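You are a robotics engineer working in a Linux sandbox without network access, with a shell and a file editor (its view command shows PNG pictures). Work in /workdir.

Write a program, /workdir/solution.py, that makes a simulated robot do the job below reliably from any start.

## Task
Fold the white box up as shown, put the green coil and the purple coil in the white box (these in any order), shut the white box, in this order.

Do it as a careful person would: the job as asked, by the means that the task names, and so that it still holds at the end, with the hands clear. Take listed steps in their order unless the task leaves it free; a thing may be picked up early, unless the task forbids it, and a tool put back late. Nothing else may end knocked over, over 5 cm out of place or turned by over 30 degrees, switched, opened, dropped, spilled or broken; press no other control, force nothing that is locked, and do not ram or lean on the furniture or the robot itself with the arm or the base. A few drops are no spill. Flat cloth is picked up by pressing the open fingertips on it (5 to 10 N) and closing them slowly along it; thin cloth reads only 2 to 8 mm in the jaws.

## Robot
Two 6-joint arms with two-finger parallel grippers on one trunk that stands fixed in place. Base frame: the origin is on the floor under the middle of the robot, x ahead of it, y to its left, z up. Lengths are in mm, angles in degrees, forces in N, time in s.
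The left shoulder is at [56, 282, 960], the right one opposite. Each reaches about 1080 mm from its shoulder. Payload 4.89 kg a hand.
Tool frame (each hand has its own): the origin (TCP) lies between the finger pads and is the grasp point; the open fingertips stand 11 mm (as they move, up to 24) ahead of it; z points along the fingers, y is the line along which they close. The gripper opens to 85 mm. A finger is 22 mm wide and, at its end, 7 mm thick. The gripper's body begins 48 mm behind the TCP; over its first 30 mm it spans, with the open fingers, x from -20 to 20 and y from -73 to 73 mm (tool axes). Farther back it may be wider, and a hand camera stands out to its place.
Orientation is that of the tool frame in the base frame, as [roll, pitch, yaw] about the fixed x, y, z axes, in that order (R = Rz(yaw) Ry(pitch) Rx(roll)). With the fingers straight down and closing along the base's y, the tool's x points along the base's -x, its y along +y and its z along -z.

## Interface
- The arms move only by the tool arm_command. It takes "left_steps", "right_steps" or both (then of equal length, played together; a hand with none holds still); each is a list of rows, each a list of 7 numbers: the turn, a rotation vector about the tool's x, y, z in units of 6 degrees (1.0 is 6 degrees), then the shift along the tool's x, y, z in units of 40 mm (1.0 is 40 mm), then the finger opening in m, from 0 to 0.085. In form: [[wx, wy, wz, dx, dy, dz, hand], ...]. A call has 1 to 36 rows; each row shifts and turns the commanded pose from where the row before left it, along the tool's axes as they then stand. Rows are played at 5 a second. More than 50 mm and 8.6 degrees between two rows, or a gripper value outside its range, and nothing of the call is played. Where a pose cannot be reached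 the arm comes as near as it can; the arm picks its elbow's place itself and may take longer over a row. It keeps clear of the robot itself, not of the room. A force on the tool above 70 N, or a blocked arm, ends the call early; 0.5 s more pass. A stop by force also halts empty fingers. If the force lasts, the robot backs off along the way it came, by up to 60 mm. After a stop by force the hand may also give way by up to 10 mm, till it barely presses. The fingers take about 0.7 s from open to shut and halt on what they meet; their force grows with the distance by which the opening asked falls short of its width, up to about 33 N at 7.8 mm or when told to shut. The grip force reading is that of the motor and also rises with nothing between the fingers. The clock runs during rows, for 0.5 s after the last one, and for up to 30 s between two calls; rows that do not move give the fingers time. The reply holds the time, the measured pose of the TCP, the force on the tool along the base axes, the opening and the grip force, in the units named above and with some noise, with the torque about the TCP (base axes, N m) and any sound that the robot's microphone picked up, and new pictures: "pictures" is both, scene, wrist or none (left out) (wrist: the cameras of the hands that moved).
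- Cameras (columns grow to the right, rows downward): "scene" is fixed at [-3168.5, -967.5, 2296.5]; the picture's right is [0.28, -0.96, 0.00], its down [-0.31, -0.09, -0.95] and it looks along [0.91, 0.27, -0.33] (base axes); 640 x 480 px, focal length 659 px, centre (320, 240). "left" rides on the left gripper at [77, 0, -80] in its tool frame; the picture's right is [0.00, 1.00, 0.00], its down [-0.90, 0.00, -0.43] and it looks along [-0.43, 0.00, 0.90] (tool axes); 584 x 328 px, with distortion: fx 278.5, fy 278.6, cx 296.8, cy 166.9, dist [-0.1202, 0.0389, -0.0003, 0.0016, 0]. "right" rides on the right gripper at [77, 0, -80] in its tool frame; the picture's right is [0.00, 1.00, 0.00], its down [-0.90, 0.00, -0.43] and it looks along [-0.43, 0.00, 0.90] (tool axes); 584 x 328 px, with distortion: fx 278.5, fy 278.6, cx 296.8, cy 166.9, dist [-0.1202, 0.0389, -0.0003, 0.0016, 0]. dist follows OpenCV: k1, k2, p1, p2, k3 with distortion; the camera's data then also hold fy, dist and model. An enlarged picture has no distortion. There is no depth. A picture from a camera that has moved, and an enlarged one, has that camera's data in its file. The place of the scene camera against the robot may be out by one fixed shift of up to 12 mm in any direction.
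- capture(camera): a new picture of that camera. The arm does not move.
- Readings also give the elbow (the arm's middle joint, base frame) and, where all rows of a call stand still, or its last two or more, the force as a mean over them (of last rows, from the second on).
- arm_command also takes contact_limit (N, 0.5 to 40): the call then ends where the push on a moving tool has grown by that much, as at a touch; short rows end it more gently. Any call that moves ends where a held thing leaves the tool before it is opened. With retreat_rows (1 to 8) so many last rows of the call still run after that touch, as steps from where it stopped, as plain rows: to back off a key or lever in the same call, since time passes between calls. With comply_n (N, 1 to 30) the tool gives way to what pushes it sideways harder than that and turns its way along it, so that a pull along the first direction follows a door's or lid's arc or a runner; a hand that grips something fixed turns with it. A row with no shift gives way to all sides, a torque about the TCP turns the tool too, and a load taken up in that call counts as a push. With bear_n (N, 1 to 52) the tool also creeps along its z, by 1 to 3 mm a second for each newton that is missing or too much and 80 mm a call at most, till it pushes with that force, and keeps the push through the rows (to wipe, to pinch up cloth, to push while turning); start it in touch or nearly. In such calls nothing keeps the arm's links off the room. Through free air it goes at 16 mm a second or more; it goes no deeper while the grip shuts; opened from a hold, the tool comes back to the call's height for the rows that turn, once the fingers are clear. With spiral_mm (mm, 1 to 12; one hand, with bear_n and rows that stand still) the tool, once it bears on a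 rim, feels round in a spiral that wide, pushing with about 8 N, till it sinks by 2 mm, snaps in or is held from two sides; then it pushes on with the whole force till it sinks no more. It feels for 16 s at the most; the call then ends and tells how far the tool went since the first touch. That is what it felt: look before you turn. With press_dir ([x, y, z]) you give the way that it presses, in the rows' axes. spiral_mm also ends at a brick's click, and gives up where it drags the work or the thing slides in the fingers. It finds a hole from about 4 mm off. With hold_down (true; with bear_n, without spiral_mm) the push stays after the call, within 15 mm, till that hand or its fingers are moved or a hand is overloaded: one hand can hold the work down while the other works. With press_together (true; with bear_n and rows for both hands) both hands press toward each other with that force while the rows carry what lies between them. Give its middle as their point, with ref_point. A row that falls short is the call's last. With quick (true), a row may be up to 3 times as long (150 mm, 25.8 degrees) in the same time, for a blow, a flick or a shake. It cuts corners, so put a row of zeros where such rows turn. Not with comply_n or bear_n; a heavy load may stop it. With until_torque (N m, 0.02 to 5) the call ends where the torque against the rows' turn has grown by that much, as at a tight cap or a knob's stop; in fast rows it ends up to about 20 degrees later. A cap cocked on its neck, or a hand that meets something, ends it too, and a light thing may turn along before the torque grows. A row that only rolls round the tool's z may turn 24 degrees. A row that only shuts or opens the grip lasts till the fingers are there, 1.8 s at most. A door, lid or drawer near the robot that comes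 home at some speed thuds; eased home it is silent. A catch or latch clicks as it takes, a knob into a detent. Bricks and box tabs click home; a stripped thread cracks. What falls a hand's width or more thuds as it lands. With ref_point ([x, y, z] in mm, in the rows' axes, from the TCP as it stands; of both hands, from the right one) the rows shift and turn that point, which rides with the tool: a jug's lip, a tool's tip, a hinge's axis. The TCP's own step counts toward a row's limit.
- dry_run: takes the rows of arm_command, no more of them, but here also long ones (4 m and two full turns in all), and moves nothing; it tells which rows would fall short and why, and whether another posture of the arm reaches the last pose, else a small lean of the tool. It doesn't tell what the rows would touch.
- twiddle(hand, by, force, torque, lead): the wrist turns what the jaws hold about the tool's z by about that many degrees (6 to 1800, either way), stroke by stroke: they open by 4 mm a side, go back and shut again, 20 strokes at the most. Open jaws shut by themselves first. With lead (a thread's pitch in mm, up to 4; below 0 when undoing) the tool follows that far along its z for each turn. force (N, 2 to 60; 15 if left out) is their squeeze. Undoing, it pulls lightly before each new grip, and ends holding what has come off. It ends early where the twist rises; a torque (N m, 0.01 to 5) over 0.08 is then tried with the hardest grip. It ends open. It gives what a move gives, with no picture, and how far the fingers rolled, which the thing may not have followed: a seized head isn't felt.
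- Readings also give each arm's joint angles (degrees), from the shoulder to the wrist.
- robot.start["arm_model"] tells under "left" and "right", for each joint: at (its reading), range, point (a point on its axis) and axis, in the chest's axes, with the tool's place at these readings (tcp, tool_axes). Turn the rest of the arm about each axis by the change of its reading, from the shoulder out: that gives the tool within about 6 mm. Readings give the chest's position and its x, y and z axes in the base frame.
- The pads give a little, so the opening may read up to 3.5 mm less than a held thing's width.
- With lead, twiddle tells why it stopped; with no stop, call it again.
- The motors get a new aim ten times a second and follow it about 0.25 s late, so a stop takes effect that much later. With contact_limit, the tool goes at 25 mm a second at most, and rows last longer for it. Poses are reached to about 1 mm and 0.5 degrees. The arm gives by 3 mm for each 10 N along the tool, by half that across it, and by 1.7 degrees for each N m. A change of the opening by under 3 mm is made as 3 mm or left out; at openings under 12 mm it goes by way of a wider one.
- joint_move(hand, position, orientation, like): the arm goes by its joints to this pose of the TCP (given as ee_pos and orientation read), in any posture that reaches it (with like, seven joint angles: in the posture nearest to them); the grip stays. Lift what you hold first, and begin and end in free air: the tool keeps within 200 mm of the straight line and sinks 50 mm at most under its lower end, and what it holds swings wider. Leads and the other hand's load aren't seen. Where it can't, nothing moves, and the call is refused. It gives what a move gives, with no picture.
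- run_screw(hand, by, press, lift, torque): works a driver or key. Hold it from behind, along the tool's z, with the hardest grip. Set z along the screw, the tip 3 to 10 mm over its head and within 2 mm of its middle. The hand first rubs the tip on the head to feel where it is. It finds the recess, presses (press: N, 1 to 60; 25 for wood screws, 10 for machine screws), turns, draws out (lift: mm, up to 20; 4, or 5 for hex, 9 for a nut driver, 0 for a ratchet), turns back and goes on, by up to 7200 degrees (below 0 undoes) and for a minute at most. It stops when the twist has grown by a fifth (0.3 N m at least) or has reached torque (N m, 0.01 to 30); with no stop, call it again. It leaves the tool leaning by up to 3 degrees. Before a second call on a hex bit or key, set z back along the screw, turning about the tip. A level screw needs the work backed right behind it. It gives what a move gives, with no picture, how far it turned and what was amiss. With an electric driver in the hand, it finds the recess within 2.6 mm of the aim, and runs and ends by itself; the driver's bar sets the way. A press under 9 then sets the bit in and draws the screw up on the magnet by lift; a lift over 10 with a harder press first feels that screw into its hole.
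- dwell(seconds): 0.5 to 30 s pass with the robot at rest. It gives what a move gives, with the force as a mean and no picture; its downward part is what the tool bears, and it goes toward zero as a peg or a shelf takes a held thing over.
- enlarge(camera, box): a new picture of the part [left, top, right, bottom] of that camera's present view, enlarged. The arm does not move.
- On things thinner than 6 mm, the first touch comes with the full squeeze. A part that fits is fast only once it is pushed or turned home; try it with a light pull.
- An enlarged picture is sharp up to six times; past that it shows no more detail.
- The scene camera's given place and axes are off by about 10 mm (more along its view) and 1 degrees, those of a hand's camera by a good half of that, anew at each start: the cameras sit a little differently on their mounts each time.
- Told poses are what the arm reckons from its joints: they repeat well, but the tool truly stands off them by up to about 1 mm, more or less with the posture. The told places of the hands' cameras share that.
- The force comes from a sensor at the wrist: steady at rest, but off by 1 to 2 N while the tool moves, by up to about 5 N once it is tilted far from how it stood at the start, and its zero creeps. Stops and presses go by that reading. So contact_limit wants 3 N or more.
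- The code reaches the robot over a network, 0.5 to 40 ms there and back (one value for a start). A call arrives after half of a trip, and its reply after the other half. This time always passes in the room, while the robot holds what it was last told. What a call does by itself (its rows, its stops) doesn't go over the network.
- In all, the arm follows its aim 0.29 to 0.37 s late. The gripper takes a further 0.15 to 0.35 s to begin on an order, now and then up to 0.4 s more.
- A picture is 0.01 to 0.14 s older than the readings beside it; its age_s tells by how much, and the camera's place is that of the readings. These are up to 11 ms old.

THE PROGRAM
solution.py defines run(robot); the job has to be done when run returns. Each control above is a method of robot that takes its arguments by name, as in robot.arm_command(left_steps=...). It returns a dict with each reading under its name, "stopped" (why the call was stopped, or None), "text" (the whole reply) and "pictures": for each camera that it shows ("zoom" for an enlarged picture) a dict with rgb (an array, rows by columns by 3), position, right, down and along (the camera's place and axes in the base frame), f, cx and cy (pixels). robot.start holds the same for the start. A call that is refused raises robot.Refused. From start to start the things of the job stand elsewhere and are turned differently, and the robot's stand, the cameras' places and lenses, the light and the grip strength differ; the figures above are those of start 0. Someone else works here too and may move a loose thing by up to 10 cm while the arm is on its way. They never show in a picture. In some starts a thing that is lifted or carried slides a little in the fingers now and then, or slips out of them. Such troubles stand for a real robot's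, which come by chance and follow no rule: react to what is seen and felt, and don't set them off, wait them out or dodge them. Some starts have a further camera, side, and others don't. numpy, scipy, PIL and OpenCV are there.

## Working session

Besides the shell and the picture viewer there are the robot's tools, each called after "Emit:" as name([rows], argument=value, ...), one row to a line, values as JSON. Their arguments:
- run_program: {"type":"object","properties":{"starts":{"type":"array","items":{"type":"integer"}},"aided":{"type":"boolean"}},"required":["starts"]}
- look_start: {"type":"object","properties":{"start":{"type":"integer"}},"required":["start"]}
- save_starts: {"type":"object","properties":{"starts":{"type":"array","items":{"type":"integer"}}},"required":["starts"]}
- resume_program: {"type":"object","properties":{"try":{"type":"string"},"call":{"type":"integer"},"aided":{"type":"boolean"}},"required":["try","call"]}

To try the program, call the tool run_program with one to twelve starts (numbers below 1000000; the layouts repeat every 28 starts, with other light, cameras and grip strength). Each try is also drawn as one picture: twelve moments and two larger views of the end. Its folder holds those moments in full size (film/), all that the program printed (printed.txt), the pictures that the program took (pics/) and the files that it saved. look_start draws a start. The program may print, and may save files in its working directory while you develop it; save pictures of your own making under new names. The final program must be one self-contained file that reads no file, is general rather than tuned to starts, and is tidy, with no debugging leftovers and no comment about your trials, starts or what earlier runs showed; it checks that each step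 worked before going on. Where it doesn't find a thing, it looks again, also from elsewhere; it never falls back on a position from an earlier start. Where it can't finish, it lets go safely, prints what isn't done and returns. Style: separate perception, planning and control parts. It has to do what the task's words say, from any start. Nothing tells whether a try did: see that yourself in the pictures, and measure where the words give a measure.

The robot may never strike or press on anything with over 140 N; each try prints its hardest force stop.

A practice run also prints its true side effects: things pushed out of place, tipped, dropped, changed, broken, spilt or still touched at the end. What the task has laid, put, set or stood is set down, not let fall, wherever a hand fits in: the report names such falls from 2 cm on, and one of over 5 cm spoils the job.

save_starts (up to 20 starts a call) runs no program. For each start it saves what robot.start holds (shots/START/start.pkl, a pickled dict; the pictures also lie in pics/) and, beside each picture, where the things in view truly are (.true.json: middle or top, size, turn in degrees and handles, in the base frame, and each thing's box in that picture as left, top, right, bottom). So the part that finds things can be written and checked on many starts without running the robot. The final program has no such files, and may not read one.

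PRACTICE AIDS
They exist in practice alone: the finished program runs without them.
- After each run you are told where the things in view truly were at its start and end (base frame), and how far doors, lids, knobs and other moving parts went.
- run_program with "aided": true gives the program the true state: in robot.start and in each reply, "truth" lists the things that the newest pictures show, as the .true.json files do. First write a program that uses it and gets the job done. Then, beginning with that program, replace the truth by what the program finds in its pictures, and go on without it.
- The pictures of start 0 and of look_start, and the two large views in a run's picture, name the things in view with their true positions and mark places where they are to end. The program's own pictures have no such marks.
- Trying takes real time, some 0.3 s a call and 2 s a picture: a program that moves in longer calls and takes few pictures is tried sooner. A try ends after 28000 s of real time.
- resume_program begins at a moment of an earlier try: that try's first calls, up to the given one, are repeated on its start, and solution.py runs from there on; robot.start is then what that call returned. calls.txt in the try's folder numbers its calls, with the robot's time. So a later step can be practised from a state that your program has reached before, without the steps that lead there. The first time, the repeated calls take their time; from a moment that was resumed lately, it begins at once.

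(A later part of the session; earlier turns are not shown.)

Emit:
run_program(starts=[1,25,9,12,11,0], aided=true)

```text
start 1: the program ran to its end; ended at 1609 s after 628 calls; force stops 0; side effects: none; picture: runs/055_start1/film.png
truly, at the start (base frame, mm): white box middle [746.0, 245.0, 741.0], turned -179.0 degrees; coil middle [734.0, -219.0, 752.0], turned 153.0 degrees; white box inside top [746.0, 243.0, 743.0], turned -179.0 degrees; coil middle [919.0, -205.0, 752.0], turned -82.0 degrees; white box right side middle [644.0, 243.0, 741.0], turned to -0.0 degrees (shut 90.0, open 0.0); white box right back ear middle [646.0, 141.0, 741.0], turned to 0.0 degrees (shut 90.0, open 0.0); white box right front ear middle [643.0, 346.0, 741.0], turned to -0.0 degrees (shut 90.0, open 0.0); white box right lid wing middle [658.0, 41.0, 741.0], turned to 0.0 degrees (shut 90.0, open 0.0); white box back wall middle [748.0, 142.0, 741.0], turned to -0.0 degrees (shut 90.0, open 0.0); carton middle [640.0, -600.0, 744.0], turned -88.0 degrees; white box front wall middle [745.0, 347.0, 741.0], turned to -0.0 degrees (shut 90.0, open 0.0); white box wall top middle [744.0, 376.0, 741.0], turned to -0.0 degrees (shut 90.0, open 0.0); white box lid middle [749.0, 45.0, 741.0], turned to 0.0 degrees (shut 90.0, open 0.0); white box inner wall middle [744.0, 404.0, 741.0], turned to 0.0 degrees (shut 90.0, open 0.0); white box left side middle [848.0, 246.0, 741.0], turned to -0.0 degrees (shut 90.0, open 0.0)
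truly, at the end (base frame, mm): white box middle [643.0, 105.0, 742.0], turned -4.0 degrees; coil middle [734.0, -219.0, 752.0], turned 153.0 degrees; white box inside top [643.0, 107.0, 743.0], turned -4.0 degrees; coil middle [919.0, -205.0, 752.0], turned -82.0 degrees; white box lid flap middle [664.0, 382.0, 761.0], turned to 71.2 degrees (shut 90.0, open 0.0); white box left lid wing middle [567.0, 314.0, 742.0], turned to 0.1 degrees (shut 90.0, open 0.0); white box lid middle [658.0, 304.0, 741.0], turned to 0.0 degrees (shut 90.0, open 0.0); white box left back ear middle [599.0, 189.0, 767.0], turned to 74.6 degrees (shut 90.0, open 0.0); white box right lid wing middle [749.0, 300.0, 743.0], turned to 4.7 degrees (shut 90.0, open 0.0); white box back wall middle [650.0, 207.0, 742.0], turned to -0.0 degrees (shut 90.0, open 0.0); carton middle [640.0, -600.0, 744.0], turned -88.0 degrees; white box right back ear middle [696.0, 178.0, 767.0], turned to 83.3 degrees (shut 90.0, open 0.0); white box left side middle [566.0, 111.0, 767.0], turned to 89.1 degrees (shut 90.0, open 0.0); white box wall top middle [637.0, 32.0, 793.0], turned to 88.6 degrees (shut 90.0, open 0.0); white box left front ear middle [589.0, 35.0, 767.0], turned to 89.6 degrees (shut 90.0, open 0.0)
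truly, parts that move: white box right side turns from 90 (shut) to 0 (open) degrees: -0 at the start, -0 to 146.7 on the way, 90.8 at the end; white box right back ear turns from 90 (shut) to 0 (open) degrees: 0 at the start, -27.9 to 158.6 on the way, 83.3 at the end; white box right front ear turns from 90 (shut) to 0 (open) degrees: -0 at the start, -27.9 to 159.1 on the way, 89.6 at the end; white box right lid wing turns from 90 (shut) to 0 (open) degrees: 0 at the start, 0 to 4.7 on the way, 4.7 at the end; white box back wall turns from 90 (shut) to 0 (open) degrees: -0 at the start, -0.8 to 0.2 on the way, -0 at the end; white box front wall turns from 90 (shut) to 0 (open) degrees: -0 at the start, -0.4 to 93 on the way, 89.4 at the end; white box wall top turns from 90 (shut) to 0 (open) degrees: -0 at the start, -1.1 to 90.3 on the way, 88.6 at the end; white box lid turns from 90 (shut) to 0 (open) degrees: 0 at the start, -0.3 to 0.1 on the way, 0 at the end
Trying again: the box does not slide into place.
Trying again: the far wing does not stay up.
Trying again: the far wing does not stay up.
Trying again: the far wing does not stay up.
Stopped: the far wing does not stay up. Not done: fold the far wing; fold the near wing; raise the lid; put the coils in the box; shut the box.

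start 25: the program ran to its end; ended at 1174 s after 496 calls; force stops 0; side effects: none; picture: runs/055_start25/film.png
truly, at the start (base frame, mm): white box middle [831.0, 209.0, 741.0], turned 42.0 degrees; coil middle [707.0, 47.0, 752.0], turned -51.0 degrees; white box inside top [830.0, 210.0, 743.0], turned 42.0 degrees; coil middle [817.0, -114.0, 752.0], turned 118.0 degrees; white box left lid wing middle [628.0, 299.0, 741.0], turned to 0.0 degrees (shut 90.0, open 0.0); white box left back ear middle [687.0, 217.0, 741.0], turned to 0.0 degrees (shut 90.0, open 0.0); white box lid middle [698.0, 358.0, 741.0], turned to -0.0 degrees (shut 90.0, open 0.0); white box lid flap middle [637.0, 427.0, 741.0], turned to 0.0 degrees (shut 90.0, open 0.0); white box back wall middle [763.0, 285.0, 741.0], turned to -0.0 degrees (shut 90.0, open 0.0); white box left side middle [755.0, 141.0, 741.0], turned to -0.0 degrees (shut 90.0, open 0.0); white box right lid wing middle [765.0, 421.0, 741.0], turned to 0.0 degrees (shut 90.0, open 0.0); white box right back ear middle [839.0, 353.0, 741.0], turned to 0.0 degrees (shut 90.0, open 0.0); white box right side middle [907.0, 277.0, 741.0], turned to -0.0 degrees (shut 90.0, open 0.0); white box left front ear middle [823.0, 64.0, 741.0], turned to -0.0 degrees (shut 90.0, open 0.0)
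truly, at the end (base frame, mm): white box middle [703.0, 45.0, 741.0], turned 0.0 degrees; coil middle [738.0, 43.0, 755.0], turned -53.0 degrees; white box inside top [703.0, 47.0, 743.0], turned 0.0 degrees; coil middle [673.0, 36.0, 755.0], turned 128.0 degrees; white box lid flap middle [704.0, 165.0, 920.0], turned to 70.3 degrees (shut 90.0, open 0.0); white box left lid wing middle [633.0, 156.0, 846.0], turned to 92.8 degrees (shut 90.0, open 0.0); white box lid middle [704.0, 174.0, 840.0], turned to 49.5 degrees (shut 90.0, open 0.0); carton middle [692.0, -551.0, 744.0], turned -88.0 degrees; white box right lid wing middle [774.0, 155.0, 846.0], turned to 93.7 degrees (shut 90.0, open 0.0); white box left front ear middle [655.0, -28.0, 767.0], turned to 89.6 degrees (shut 90.0, open 0.0); white box left back ear middle [655.0, 114.0, 767.0], turned to 100.8 degrees (shut 90.0, open 0.0); white box back wall middle [704.0, 143.0, 755.0], turned to 32.8 degrees (shut 90.0, open 0.0); white box wall top middle [702.0, -28.0, 793.0], turned to 78.7 degrees (shut 90.0, open 0.0); white box front wall middle [702.0, -31.0, 767.0], turned to 89.6 degrees (shut 90.0, open 0.0); white box inner wall middle [702.0, -24.0, 769.0], turned to 100.3 degrees (shut 90.0, open 0.0)
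truly, parts that move: white box left lid wing turns from 90 (shut) to 0 (open) degrees: 0 at the start, 0 to 156.2 on the way, 92.8 at the end; white box left back ear turns from 90 (shut) to 0 (open) degrees: 0 at the start, -33.3 to 169.4 on the way, 100.8 at the end; white box lid turns from 90 (shut) to 0 (open) degrees: -0 at the start, -0.3 to 89.7 on the way, 49.5 at the end; white box lid flap turns from 90 (shut) to 0 (open) degrees: 0 at the start, 0 to 119.6 on the way, 70.3 at the end; white box back wall turns from 90 (shut) to 0 (open) degrees: -0 at the start, -0.1 to 72 on the way, 32.8 at the end; white box left side turns from 90 (shut) to 0 (open) degrees: -0 at the start, -0.6 to 148 on the way, 89.4 at the end; white box right lid wing turns from 90 (shut) to 0 (open) degrees: 0 at the start, 0 to 157.7 on the way, 93.7 at the end; white box right back ear turns from 90 (shut) to 0 (open) degrees: 0 at the start, -26.5 to 169.9 on the way, 100.8 at the end
Trying again: the left hand was stopped: stopped in row 7 (left hand): the force on the tool changed by as much as was asked; the commanded pose now lies on the row's line, as far along as the tool got.
Trying again: the right hand was stopped: stopped in row 12 (right hand): the arm was blocked; the commanded pose is now the measured one.
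Trying again: the left hand was stopped: stopped in row 2 (right hand): the arm was blocked; the commanded pose is now the measured one.
Stopped: the front wall is not in the jaws. Not done: shut the box.

start 9: the program ran to its end; ended at 1168 s after 482 calls; force stops 0; side effects: none; picture: runs/055_start9/film.png
truly, at the start (base frame, mm): white box middle [882.0, 268.0, 741.0], turned -2.0 degrees; coil middle [853.0, -15.0, 752.0], turned -104.0 degrees; white box inside top [882.0, 270.0, 743.0], turned -2.0 degrees; coil middle [747.0, 49.0, 752.0], turned -109.0 degrees; white box left back ear middle [784.0, 374.0, 741.0], turned to 0.0 degrees (shut 90.0, open 0.0); white box left side middle [780.0, 272.0, 741.0], turned to -0.0 degrees (shut 90.0, open 0.0); white box left lid wing middle [798.0, 474.0, 741.0], turned to 0.0 degrees (shut 90.0, open 0.0); white box left front ear middle [776.0, 170.0, 741.0], turned to -0.0 degrees (shut 90.0, open 0.0); white box back wall middle [886.0, 370.0, 741.0], turned to -0.0 degrees (shut 90.0, open 0.0); white box lid middle [890.0, 467.0, 741.0], turned to 0.0 degrees (shut 90.0, open 0.0); white box front wall middle [878.0, 166.0, 741.0], turned to -0.0 degrees (shut 90.0, open 0.0)
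truly, at the end (base frame, mm): white box middle [755.0, 108.0, 742.0], turned -4.0 degrees; coil middle [865.0, -184.0, 752.0], turned -98.0 degrees; white box inside top [755.0, 110.0, 743.0], turned -4.0 degrees; coil middle [747.0, -185.0, 752.0], turned -109.0 degrees; white box left lid wing middle [678.0, 317.0, 742.0], turned to 0.1 degrees (shut 90.0, open 0.0); white box lid flap middle [775.0, 385.0, 761.0], turned to 70.5 degrees (shut 90.0, open 0.0); white box lid middle [769.0, 307.0, 741.0], turned to 0.0 degrees (shut 90.0, open 0.0); carton middle [740.0, -500.0, 744.0], turned -88.0 degrees; white box left back ear middle [712.0, 190.0, 767.0], turned to 78.9 degrees (shut 90.0, open 0.0); white box back wall middle [762.0, 210.0, 742.0], turned to -0.0 degrees (shut 90.0, open 0.0); white box left side middle [678.0, 114.0, 767.0], turned to 90.6 degrees (shut 90.0, open 0.0); white box right lid wing middle [861.0, 303.0, 744.0], turned to 6.0 degrees (shut 90.0, open 0.0); white box right back ear middle [808.0, 180.0, 767.0], turned to 83.9 degrees (shut 90.0, open 0.0)
truly, parts that move: white box left back ear turns from 90 (shut) to 0 (open) degrees: 0 at the start, -27.9 to 160.5 on the way, 78.9 at the end; white box left side turns from 90 (shut) to 0 (open) degrees: -0 at the start, -0.1 to 146.7 on the way, 90.6 at the end; white box left lid wing turns from 90 (shut) to 0 (open) degrees: 0 at the start, 0 to 0.1 on the way, 0.1 at the end; white box left front ear turns from 90 (shut) to 0 (open) degrees: -0 at the start, -27.9 to 157.6 on the way, 89.6 at the end; white box back wall turns from 90 (shut) to 0 (open) degrees: -0 at the start, -0.1 to 0.9 on the way, -0 at the end; white box lid turns from 90 (shut) to 0 (open) degrees: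 0 at the start, 0 to 0.1 on the way, 0 at the end; white box front wall turns from 90 (shut) to 0 (open) degrees: -0 at the start, -0.1 to 92.4 on the way, 89.4 at the end; white box right side turns from 90 (shut) to 0 (open) degrees: -0 at the start, -0 to 146.6 on the way, 90.6 at the end
Trying again: the coil slipped out of the jaws.
Trying again: the far wing does not stay up.
Trying again: the far wing does not stay up.
Trying again: the far wing does not stay up.
Stopped: the far wing does not stay up. Not done: fold the far wing; fold the near wing; raise the lid; put the coils in the box; shut the box.

start 12: the program ran to its end; ended at 1163 s after 467 calls; force stops 1, the hardest at 70 N; side effects: none; picture: runs/055_start12/film.png
truly, at the start (base frame, mm): white box middle [825.0, 111.0, 741.0], turned -14.0 degrees; coil middle [928.0, -156.0, 752.0], turned -109.0 degrees; white box inside top [825.0, 113.0, 743.0], turned -14.0 degrees; coil middle [1050.0, -70.0, 752.0], turned -17.0 degrees; white box left side middle [726.0, 137.0, 741.0], turned to -0.0 degrees (shut 90.0, open 0.0); white box left back ear middle [751.0, 235.0, 741.0], turned to 0.0 degrees (shut 90.0, open 0.0); white box left front ear middle [700.0, 38.0, 741.0], turned to -0.0 degrees (shut 90.0, open 0.0); white box left lid wing middle [787.0, 330.0, 741.0], turned to 0.0 degrees (shut 90.0, open 0.0); white box back wall middle [850.0, 210.0, 741.0], turned to -0.0 degrees (shut 90.0, open 0.0); white box front wall middle [799.0, 12.0, 741.0], turned to -0.0 degrees (shut 90.0, open 0.0); white box lid middle [874.0, 304.0, 741.0], turned to 0.0 degrees (shut 90.0, open 0.0); white box wall top middle [792.0, -16.0, 741.0], turned to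 -0.0 degrees (shut 90.0, open 0.0); white box inner wall middle [785.0, -43.0, 741.0], turned to 0.0 degrees (shut 90.0, open 0.0); white box right side middle [924.0, 86.0, 741.0], turned to -0.0 degrees (shut 90.0, open 0.0); white box right back ear middle [949.0, 184.0, 741.0], turned to 0.0 degrees (shut 90.0, open 0.0); white box lid flap middle [897.0, 394.0, 741.0], turned to 0.0 degrees (shut 90.0, open 0.0)
truly, at the end (base frame, mm): white box middle [752.0, 106.0, 742.0], turned -4.0 degrees; coil middle [911.0, -185.0, 752.0], turned -109.0 degrees; white box inside top [752.0, 107.0, 743.0], turned -4.0 degrees; coil middle [1050.0, -70.0, 752.0], turned -17.0 degrees; white box left lid wing middle [674.0, 314.0, 742.0], turned to 0.1 degrees (shut 90.0, open 0.0); white box lid flap middle [770.0, 383.0, 761.0], turned to 69.9 degrees (shut 90.0, open 0.0); white box lid middle [765.0, 305.0, 741.0], turned to 0.0 degrees (shut 90.0, open 0.0); white box left back ear middle [706.0, 195.0, 767.0], turned to 62.3 degrees (shut 90.0, open 0.0); carton middle [740.0, -550.0, 744.0], turned -88.0 degrees; white box back wall middle [759.0, 208.0, 742.0], turned to -0.0 degrees (shut 90.0, open 0.0); white box left side middle [675.0, 111.0, 767.0], turned to 89.2 degrees (shut 90.0, open 0.0); white box right lid wing middle [856.0, 302.0, 742.0], turned to 0.2 degrees (shut 90.0, open 0.0); white box right back ear middle [805.0, 182.0, 767.0], turned to 78.0 degrees (shut 90.0, open 0.0)
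truly, parts that move: white box left side turns from 90 (shut) to 0 (open) degrees: -0 at the start, -0.4 to 146.7 on the way, 89.2 at the end; white box left back ear turns from 90 (shut) to 0 (open) degrees: 0 at the start, -27.9 to 151.9 on the way, 62.3 at the end; white box left front ear turns from 90 (shut) to 0 (open) degrees: -0 at the start, -27.9 to 160.7 on the way, 89.6 at the end; white box left lid wing turns from 90 (shut) to 0 (open) degrees: 0 at the start, 0 to 0.1 on the way, 0.1 at the end; white box back wall turns from 90 (shut) to 0 (open) degrees: -0 at the start, -0.1 to 0.4 on the way, -0 at the end; white box front wall turns from 90 (shut) to 0 (open) degrees: -0 at the start, -0.1 to 94.5 on the way, 89.4 at the end; white box lid turns from 90 (shut) to 0 (open) degrees: 0 at the start, -0.1 to 0.1 on the way, 0 at the end; white box wall top turns from 90 (shut) to 0 (open) degrees: -0 at the start, -1.1 to 90.4 on the way, 89.2 at the end
Trying again: a front ear is not folded in.
Trying again: the far wing does not stay up.
Trying again: the left hand was stopped: stopped in row 1 (right hand): the force on the tool passed its limit at 70 N (the readings are from after the stop); the commanded pose is now the measured one.
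Trying again: the far wing does not stay up.
Stopped: the far wing does not stay up. Not done: fold the far wing; fold the near wing; raise the lid; put the coils in the box; shut the box.

start 11: the program ran to its end; ended at 1121 s after 482 calls; force stops 1, the hardest at 89 N; side effects: none; picture: runs/055_start11/film.png
truly, at the start (base frame, mm): white box middle [758.0, 161.0, 741.0], turned 5.0 degrees; coil middle [995.0, 103.0, 752.0], turned 179.0 degrees; white box inside top [758.0, 162.0, 743.0], turned 5.0 degrees; coil middle [717.0, -140.0, 752.0], turned 179.0 degrees; white box left back ear middle [647.0, 252.0, 741.0], turned to 0.0 degrees (shut 90.0, open 0.0); white box left lid wing middle [648.0, 354.0, 741.0], turned to 0.0 degrees (shut 90.0, open 0.0); white box left side middle [656.0, 151.0, 741.0], turned to -0.0 degrees (shut 90.0, open 0.0); white box back wall middle [748.0, 262.0, 741.0], turned to -0.0 degrees (shut 90.0, open 0.0); white box lid middle [739.0, 359.0, 741.0], turned to 0.0 degrees (shut 90.0, open 0.0); white box left front ear middle [666.0, 49.0, 741.0], turned to -0.0 degrees (shut 90.0, open 0.0); white box lid flap middle [731.0, 451.0, 741.0], turned to 0.0 degrees (shut 90.0, open 0.0); carton middle [640.0, -500.0, 744.0], turned -88.0 degrees; white box right back ear middle [850.0, 271.0, 741.0], turned to 0.0 degrees (shut 90.0, open 0.0); white box right lid wing middle [830.0, 371.0, 741.0], turned to 0.0 degrees (shut 90.0, open 0.0); white box front wall middle [767.0, 59.0, 741.0], turned to -0.0 degrees (shut 90.0, open 0.0); white box right side middle [860.0, 170.0, 741.0], turned to -0.0 degrees (shut 90.0, open 0.0)
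truly, at the end (base frame, mm): white box middle [645.0, 99.0, 741.0], turned -4.0 degrees; coil middle [616.0, 104.0, 755.0], turned 176.0 degrees; white box inside top [645.0, 101.0, 743.0], turned -4.0 degrees; coil middle [678.0, 99.0, 755.0], turned 176.0 degrees; white box lid flap middle [659.0, 308.0, 881.0], turned to 70.4 degrees (shut 90.0, open 0.0); white box left lid wing middle [585.0, 264.0, 824.0], turned to 93.8 degrees (shut 90.0, open 0.0); white box lid middle [657.0, 272.0, 809.0], turned to 32.9 degrees (shut 90.0, open 0.0); white box right lid wing middle [726.0, 254.0, 824.0], turned to 94.4 degrees (shut 90.0, open 0.0); carton middle [641.0, -501.0, 744.0], turned -88.0 degrees; white box left back ear middle [602.0, 179.0, 768.0], turned to 82.1 degrees (shut 90.0, open 0.0); white box back wall middle [652.0, 200.0, 748.0], turned to 15.7 degrees (shut 90.0, open 0.0); white box right back ear middle [699.0, 171.0, 767.0], turned to 84.6 degrees (shut 90.0, open 0.0); white box left side middle [568.0, 104.0, 767.0], turned to 88.8 degrees (shut 90.0, open 0.0); white box wall top middle [640.0, 26.0, 793.0], turned to 81.0 degrees (shut 90.0, open 0.0)
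truly, parts that move: white box left back ear turns from 90 (shut) to 0 (open) degrees: 0 at the start, -31.8 to 156.7 on the way, 82.1 at the end; white box left lid wing turns from 90 (shut) to 0 (open) degrees: 0 at the start, 0 to 158 on the way, 93.8 at the end; white box left side turns from 90 (shut) to 0 (open) degrees: -0 at the start, -0.6 to 147.7 on the way, 88.8 at the end; white box back wall turns from 90 (shut) to 0 (open) degrees: -0 at the start, -0.1 to 45.6 on the way, 15.7 at the end; white box lid turns from 90 (shut) to 0 (open) degrees: 0 at the start, -0.3 to 79.9 on the way, 32.9 at the end; white box left front ear turns from 90 (shut) to 0 (open) degrees: -0 at the start, -31.9 to 160.7 on the way, 89.6 at the end; white box lid flap turns from 90 (shut) to 0 (open) degrees: 0 at the start, 0 to 119.6 on the way, 70.4 at the end; white box right back ear turns from 90 (shut) to 0 (open) degrees: 0 at the start, -27.9 to 159.9 on the way, 84.6 at the end
Trying again: the left hand was stopped: stopped in row 19 (left hand): the force on the tool passed its limit at 89 N (the readings are from after the stop); the commanded pose is now the measured one.
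Trying again: the right hand was stopped: stopped in row 10 (right hand): the arm was blocked; the commanded pose is now the measured one.
Trying again: the left hand was stopped: stopped in row 2 (right hand): the arm was blocked; the commanded pose is now the measured one.
Trying again: the right hand was stopped: stopped in row 11 (right hand): the arm was blocked; the commanded pose is now the measured one.
Stopped: the left hand was stopped: stopped in row 9 (right hand): the arm was blocked; the commanded pose is now the measured one. Not done: shut the box.

start 0: the program crashed; ended at 1122 s after 489 calls; force stops 1, the hardest at 104 N; side effects: none; picture: runs/055_start0/film.png
truly, at the start (base frame, mm): white box middle [750.0, 218.0, 741.0], turned 6.0 degrees; coil middle [665.0, -67.0, 752.0], turned 129.0 degrees; white box inside top [750.0, 220.0, 743.0], turned 6.0 degrees; coil middle [980.0, 9.0, 752.0], turned -8.0 degrees; white box left back ear middle [638.0, 309.0, 741.0], turned to 0.0 degrees (shut 90.0, open 0.0); white box left side middle [648.0, 208.0, 741.0], turned to -0.0 degrees (shut 90.0, open 0.0); white box left lid wing middle [639.0, 410.0, 741.0], turned to 0.0 degrees (shut 90.0, open 0.0); white box back wall middle [740.0, 320.0, 741.0], turned to -0.0 degrees (shut 90.0, open 0.0); white box left front ear middle [658.0, 106.0, 741.0], turned to -0.0 degrees (shut 90.0, open 0.0); white box lid middle [730.0, 416.0, 741.0], turned to 0.0 degrees (shut 90.0, open 0.0); white box front wall middle [760.0, 116.0, 741.0], turned to -0.0 degrees (shut 90.0, open 0.0); white box inner wall middle [766.0, 59.0, 741.0], turned to 0.0 degrees (shut 90.0, open 0.0); white box wall top middle [763.0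, 88.0, 741.0], turned to -0.0 degrees (shut 90.0, open 0.0); white box lid flap middle [721.0, 508.0, 741.0], turned to 0.0 degrees (shut 90.0, open 0.0); white box right back ear middle [841.0, 329.0, 741.0], turned to 0.0 degrees (shut 90.0, open 0.0); white box right side middle [852.0, 228.0, 741.0], turned to -0.0 degrees (shut 90.0, open 0.0)
truly, at the end (base frame, mm): white box middle [644.0, 102.0, 742.0], turned -2.0 degrees; coil middle [675.0, 103.0, 756.0], turned 125.0 degrees; white box inside top [645.0, 104.0, 743.0], turned -2.0 degrees; coil middle [612.0, 105.0, 756.0], turned -8.0 degrees; white box wall top middle [641.0, 29.0, 793.0], turned to 79.7 degrees (shut 90.0, open 0.0); white box front wall middle [641.0, 26.0, 767.0], turned to 89.5 degrees (shut 90.0, open 0.0); white box inner wall middle [642.0, 33.0, 769.0], turned to 99.3 degrees (shut 90.0, open 0.0); white box right back ear middle [696.0, 179.0, 767.0], turned to 78.9 degrees (shut 90.0, open 0.0); white box left back ear middle [593.0, 196.0, 767.0], turned to 50.4 degrees (shut 90.0, open 0.0); white box right lid wing middle [722.0, 262.0, 811.0], turned to 93.3 degrees (shut 90.0, open 0.0); white box lid flap middle [653.0, 314.0, 867.0], turned to 70.4 degrees (shut 90.0, open 0.0); white box left side middle [568.0, 106.0, 767.0], turned to 88.9 degrees (shut 90.0, open 0.0); white box lid middle [652.0, 277.0, 795.0], turned to 48.8 degrees (shut 90.0, open 0.0); white box left lid wing middle [577.0, 268.0, 811.0], turned to 82.9 degrees (shut 90.0, open 0.0); white box right side middle [721.0, 99.0, 767.0], turned to 90.6 degrees (shut 90.0, open 0.0); white box back wall middle [649.0, 205.0, 742.0], turned to -0.0 degrees (shut 90.0, open 0.0)
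truly, parts that move: white box left back ear turns from 90 (shut) to 0 (open) degrees: 0 at the start, -39.1 to 98.4 on the way, 50.4 at the end; white box left side turns from 90 (shut) to 0 (open) degrees: -0 at the start, -0.6 to 149.4 on the way, 88.9 at the end; white box left lid wing turns from 90 (shut) to 0 (open) degrees: 0 at the start, 0 to 157 on the way, 82.9 at the end; white box back wall turns from 90 (shut) to 0 (open) degrees: -0 at the start, -0.7 to 5.2 on the way, -0 at the end; white box left front ear turns from 90 (shut) to 0 (open) degrees: -0 at the start, -39.1 to 158.1 on the way, 89.6 at the end; white box lid turns from 90 (shut) to 0 (open) degrees: 0 at the start, -0.2 to 95.1 on the way, 48.8 at the end; white box front wall turns from 90 (shut) to 0 (open) degrees: -0 at the start, -0 to 94.6 on the way, 89.5 at the end; white box inner wall turns from 90 (shut) to 0 (open) degrees: 0 at the start, 0 to 124.8 on the way, 99.3 at the end
Trying again: the left hand was stopped: stopped in row 19 (left hand): the force on the tool passed its limit at 104 N (the readings are from after the stop); the commanded pose is now the measured one.
Trying again: the coil came down on something.
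Trying again: the right hand was stopped: stopped in row 2 (right hand): the arm was blocked; the commanded pose is now the measured one.
Trying again: the right hand was stopped: stopped in row 11 (right hand): the arm was blocked; the commanded pose is now the measured one.
Trying again: the left hand was stopped: stopped in row 3 (right hand): the arm was blocked; the commanded pose is now the measured one.
Trying again: the left hand was stopped: stopped in row 11 (right hand): the arm was blocked; the commanded pose is now the measured one.
Stopped: the right hand was stopped: stopped in row 11 (right hand): the arm was blocked; the commanded pose is now the measured one. Not done: shut the box.
Traceback (most recent call last):
  File "solution.py", line 1439, in run
    job.let_go()
    ~~~~~~~~~~^^
  File "solution.py", line 1211, in let_go
    self.skills.withdraw(hand)
    ~~~~~~~~~~~~~~~~~~~~^^^^^^
  File "solution.py", line 691, in withdraw
    self.park(hand)
    ~~~~~~~~~^^^^^^
  File "solution.py", line 673, in park
    self.lift_clear(hand, 230)
    ~~~~~~~~~~~~~~~^^^^^^^^^^^
  File "solution.py", line 668, in lift_clear
    self.arms.rise(hand, self.box.origin[2] + height)
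    ~~~~~~~~~~~~~~^^^^^^^^^^^^^^^^^^^^^^^^^^^^^^^^^^^
  File "solution.py", line 303, in rise
    self.go(hand, shifted(self.aim[hand], missing * Z))
    ~~~~~~~^^^^^^^^^^^^^^^^^^^^^^^^^^^^^^^^^^^^^^^^^^^^
  File "solution.py", line 269, in go
    raise Failure(f"the {hand} hand was stopped: {stopped}")
<run_path>.Failure: the left hand was stopped: stopped in row 6 (right hand): the arm was blocked; the commanded pose is now the measured one
```

```bash
cd /workdir && ls && wc -l src/*.py && cat src/a_geometry.py src/b_control.py
```

```text
__pycache__
dev
last.sh
mk.sh
old
pics
runs
sheet.py
shots
solution.py
src
start0
  179 src/a_geometry.py
  125 src/b_control.py
  260 src/c_perception.py
   88 src/d_planning.py
  418 src/e_skills.py
  369 src/f_job.py
 1439 total
"""Fold a mailer box from its flat blank, put two coils in it and shut it.

Parts: geometry (box and hand), control (arm motion), perception (pictures), planning
(where things go), skills (single handgrips) and the job that strings them together.
Lengths are in mm, angles in degrees, forces in N.
"""
import re
from collections import namedtuple

import cv2
import numpy as np
from scipy.optimize import least_squares
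from scipy.spatial.transform import Rotation

# ---------------------------------------------------------------- geometry

X, Y, Z = np.eye(3)
Pose = namedtuple("Pose", "p R grip")


class Failure(Exception):
    """A step that did not work."""


def vec(*values):
    return np.array(values, float)


def unit(v):
    return v / np.linalg.norm(v)


def sin(degrees):
    return np.sin(np.radians(degrees))


def cos(degrees):
    return np.cos(np.radians(degrees))


def turn(axis, degrees):
    return Rotation.from_rotvec(unit(axis) * np.radians(degrees)).as_matrix()


def tool_axes(along, camera_side):
    """Tool axes with the fingers along one direction and the camera toward another."""
    z = unit(along)
    x = unit(camera_side - (camera_side @ z) * z)
    return np.column_stack([x, np.cross(z, x), z])


def leaning(toward, degrees):
    """Direction of the fingers of a hand that leans from the upright toward a side."""
    return -Z * cos(degrees) - unit(toward) * sin(degrees)


def level_distance(a, b):
    return np.linalg.norm((a - b)[:2])


HANDS = ("left", "right")
ARM_BASES = {"left": vec(60, 420, 0), "right": vec(60, -420, 0)}
DOWN = tool_axes(-Z, -X)


def other_hand(hand):
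    return HANDS[hand == "left"]


def finger_reach(grip):
    """How far the fingertips stand ahead of the TCP at an opening."""
    return 11 + 57.15 * (np.sqrt(1 - (grip / 114.3 - 0.0924) ** 2) - 0.759)


def tips_at(point, R, grip=0):
    """The pose that puts the middle between the fingertips on a point."""
    return Pose(point - R[:, 2] * finger_reach(grip), R, grip)


def shifted(pose, by, grip=None):
    return Pose(pose.p + by, pose.R, pose.grip if grip is None else grip)


# A finger's outline seen along the tool's x, as (out from its pad, back from its tip).
FINGER_SIDE = ((0, 0), (6.5, 0), (11, 4), (13, 8.5))
# Outline of the shut fingers in tool axes, from the middle of their tips.
FINGER_HULL = np.array([(sx * x, sy * y, -z) for sx in (1, -1) for sy in (1, -1) for z in range(0, 37, 2)
                        for x, y in ((11, 6.5), (8, np.interp(z, [0, 4, 8.5, 30], [6.5, 11, 13, 13.5])))])


def touching(point, normal, R):
    """The pose in which the shut fingers touch a face at a point, from the side of its normal."""
    hull = FINGER_HULL @ R.T
    depth = hull @ normal
    nearest = hull[depth < depth.min() + 0.2]
    reach = nearest @ R[:, 2]
    return tips_at(point - nearest[reach > reach.max() - 0.1].mean(axis=0), R)


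def hand_spheres(pose):
    """Spheres (centre, radius) that cover a hand."""
    tip, half = finger_reach(pose.grip), pose.grip / 2
    local = [(0, 0, -z, 45) for z in range(90, 290, 30)]
    for side in (1, -1):
        local += [(x, side * (half + 6), tip - z, 10) for x in (-6, 6) for z in range(5, 46, 10)]
        local += [(0, side * y, -z, 20) for y, z in ((half + 12, 30), (half / 2 + 30, 50), (50, 68), (20, 55))]
    local = np.array(local)
    return pose.p + local[:, :3] @ pose.R.T, local[:, 3]


class BoxFrame:
    """The box on the table: origin under the base's middle, v toward the lid, w up."""

    def __init__(self, x, y, z, yaw):
        self.origin, self.yaw = vec(x, y, z), (yaw + 180) % 360 - 180
        self.axes = turn(Z, yaw)
        self.U, self.V = self.axes[:, 0], self.axes[:, 1]

    def way(self, u, v, w=0):
        return self.axes @ vec(u, v, w)

    def at(self, u, v, w=0):
        return self.origin + self.way(u, v, w)

    def local(self, point):
        return (point - self.origin) @ self.axes


def cut_blank():
    """The panels of the blank by name, each hinged on an earlier one, in the box's (u, v)."""
    def both_halves(*half):
        return [*half, *[(-u, v) for u, v in reversed(half)]]

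    panels = {
        "base": (None, (0, 0), (0, 1), both_halves((76.5, -76.5), (76.5, 76.5))),
        "front wall": ("base", (0, -76.5), (0, -1), both_halves((77.8, -127.8), (77.8, -76.5))),
        "wall top": ("front wall", (0, -127.8), (0, -1), both_halves((73.5, -134.6), (73.7, -127.8))),
        "inner wall": ("wall top", (0, -134.6), (0, -1),
                       both_halves((24.5, -182.7), (26.5, -185.5), (57, -185.5), (59, -182.7), (70.7, -182.7),
                                   (73.5, -134.6))),
        "back wall": ("base", (0, 76.5), (0, 1), both_halves((76.5, 76.5), (76.5, 127.7))),
        "lid": ("back wall", (0, 127.7), (0, 1), both_halves((72.7, 127.7), (72.7, 270.5))),
        "flap": ("lid", (0, 270.5), (0, 1), both_halves((67.3, 270.5), (55.5, 312.8))),
    }
    for name, a in (("near", -1), ("far", 1)):
        side = [(76.5, -73.4), (127.4, -73.4), (127.4, 73.4), (76.5, 73.4)]
        panels[f"{name} side"] = ("base", (76.5 * a, 0), (a, 0), [(a * u, v) for u, v in side])
        ear = [(79.4, 73.4), (125.4, 73.4), (125.4, 112.2), (115.5, 131.8), (79.4, 131.8)]
        for end, b in (("front", -1), ("back", 1)):
            panels[f"{name} {end} ear"] = (f"{name} side", (0, 73.2 * b), (0, b), [(a * u, b * v) for u, v in ear])
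        wing = [(72, 134), (80, 135.4), (89, 141), (97.7, 150.5), (106.3, 164), (114.8, 181), (114.8, 247), (72, 263.2)]
        panels[f"{name} wing"] = ("lid", (72 * a, 0), (a, 0), [(a * u, v) for u, v in wing])
    return {name: Panel(parent, vec(*hinge, 1.5), vec(*outward, 0), np.array([(u, v, 1.5) for u, v in corners]))
            for name, (parent, hinge, outward, corners) in panels.items()}


Panel = namedtuple("Panel", "parent hinge outward corners")
PANELS = cut_blank()
TRAY = [name for name in PANELS if name.endswith(("side", "ear", "front wall", "wall top", "inner wall"))]
BLANK_MIDDLE = 63  # v of the middle of the flat blank
SIGNS = {"near": -1, "far": 1, "front": -1, "back": 1}
COIL_WIDTH, COIL_HEIGHT = 55, 25


def panel_places(box, folds):
    """For each panel the turn and shift that take it from the flat blank to its place in the room."""
    places = {None: (box.axes, box.origin)}
    for name, panel in PANELS.items():
        R, p = places[panel.parent]
        if folds.get(name):
            fold = turn(np.cross(panel.outward, Z), folds[name])
            R, p = R @ fold, p + R @ (panel.hinge - fold @ panel.hinge)
        places[name] = R, p
    return places


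def panel_corners(box, folds):
    places = panel_places(box, folds)
    return [panel.corners @ places[name][0].T + places[name][1] for name, panel in PANELS.items()]

# ----------------------------------------------------------------- control

ROWS_PER_CALL = 36


class Arms:
    """Moves the hands along paths of base-frame poses and keeps the latest readings."""

    def __init__(self, robot):
        self.robot = robot
        self.readings = robot.start
        self.aim = {hand: self.pose(hand) for hand in HANDS}
        self.sounds = ""

    def pose(self, hand):
        R = Rotation.from_euler("xyz", self.readings[hand + "_orientation"], degrees=True).as_matrix()
        return Pose(vec(*self.readings[hand + "_ee_pos"]), R, self.opening(hand))

    def opening(self, hand):
        return float(np.clip(self.readings[hand + "_opening"], 0, 85))

    def force(self, hand):
        return vec(*self.readings.get(hand + "_mean force", self.readings[hand + "_wrist_force"]))

    def resync(self, hand):
        """Takes the measured pose as the commanded one, as it is in free air or after a stop."""
        self.aim[hand] = self.pose(hand)._replace(grip=self.aim[hand].grip)

    def wait(self, seconds):
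        self.note(self.robot.dwell(seconds=seconds))

    def note(self, reply):
        self.readings = reply
        self.sounds += str(reply.get("heard") or "")

    @staticmethod
    def subdivide(start, path, step, swing):
        """The path cut into steps of at most so many mm and degrees."""
        poses = []
        for goal in path:
            rotation = Rotation.from_matrix(start.R.T @ goal.R).as_rotvec()
            size = max(np.linalg.norm(goal.p - start.p) / step, np.degrees(np.linalg.norm(rotation)) / swing)
            count = max(1, int(np.ceil(size - 1e-6)))
            for t in np.arange(1, count + 1) / count:
                poses.append(Pose(start.p + t * (goal.p - start.p),
                                  start.R @ Rotation.from_rotvec(t * rotation).as_matrix(), goal.grip))
            start = goal
        return poses

    @staticmethod
    def rows(start, poses):
        rows = []
        for pose in poses:
            rotation = np.degrees(Rotation.from_matrix(start.R.T @ pose.R).as_rotvec()) / 6
            shift = start.R.T @ (pose.p - start.p) / 40
            rows.append([float(x) for x in (*rotation, *shift, np.clip(pose.grip, 0, 85) / 1000)])
            start = pose
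        return rows

    def move(self, hand, *path, step=30, swing=6, settle=0, **options):
        """Follows the path. Returns why it was stopped, or None.

        The robot also stops when it believes that a held thing has left the fingers,
        which card sliding along them sets off; the rest of the path is then played on.
        """
        poses = self.subdivide(self.aim[hand], path, step, swing)
        poses += [poses[-1]] * settle
        for _ in range(20):
            part = poses[:ROWS_PER_CALL]
            self.note(self.robot.arm_command(**{hand + "_steps": self.rows(self.aim[hand], part)}, **options))
            self.aim[hand] = part[-1]
            stopped, done = self.readings["stopped"], len(part)
            if stopped:
                for each in HANDS:
                    self.resync(each)
                if "held thing" not in stopped:
                    return stopped
                row = re.search(r"row (\d+)", stopped)
                done = min(int(row.group(1)), len(poses) - 1) if row else 0
            poses = self.subdivide(self.aim[hand], poses[done:], 45, 8)
            if not poses:
                return None
        raise Failure(f"the {hand} hand keeps being stopped")

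    def go(self, hand, *path, **options):
        """A move that must not be stopped."""
        stopped = self.move(hand, *path, **options)
        if stopped:
            raise Failure(f"the {hand} hand was stopped: {stopped}")

    def arrive(self, hand, *path, **options):
        """A move through free air whose end is checked and trimmed."""
        self.go(hand, *path, **options)
        goal = path[-1]
        for _ in range(3):
            pose = self.pose(hand)
            error = np.linalg.norm(pose.p - goal.p) + 100 * Rotation.from_matrix(pose.R.T @ goal.R).magnitude()
            if error < 2.5:
                return
            self.resync(hand)
            self.go(hand, goal, settle=2)
        if error > 8:
            raise Failure(f"the {hand} hand cannot reach {np.round(goal.p)}")

    def set_grip(self, hand, grip):
        self.go(hand, self.aim[hand]._replace(grip=grip), settle=3)

    def press(self, hand, newtons, *path, keep=False, **options):
        """Bears down with a force, on the spot or along a path; with keep, the push stays on."""
        aim = self.aim[hand]
        options.setdefault("settle", 0 if path else 7)
        if keep:
            options["hold_down"] = True
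        self.go(hand, *(path or [aim]), bear_n=newtons, press_dir=[float(x) for x in aim.R.T @ -Z], **options)
        self.resync(hand)

    def rise(self, hand, height):
        """Lifts the hand straight up till its TCP is at least at a height."""
        for _ in range(2):
            self.resync(hand)
            missing = height - self.aim[hand].p[2]
            if missing > 5:
                self.go(hand, shifted(self.aim[hand], missing * Z))
        self.resync(hand)
```

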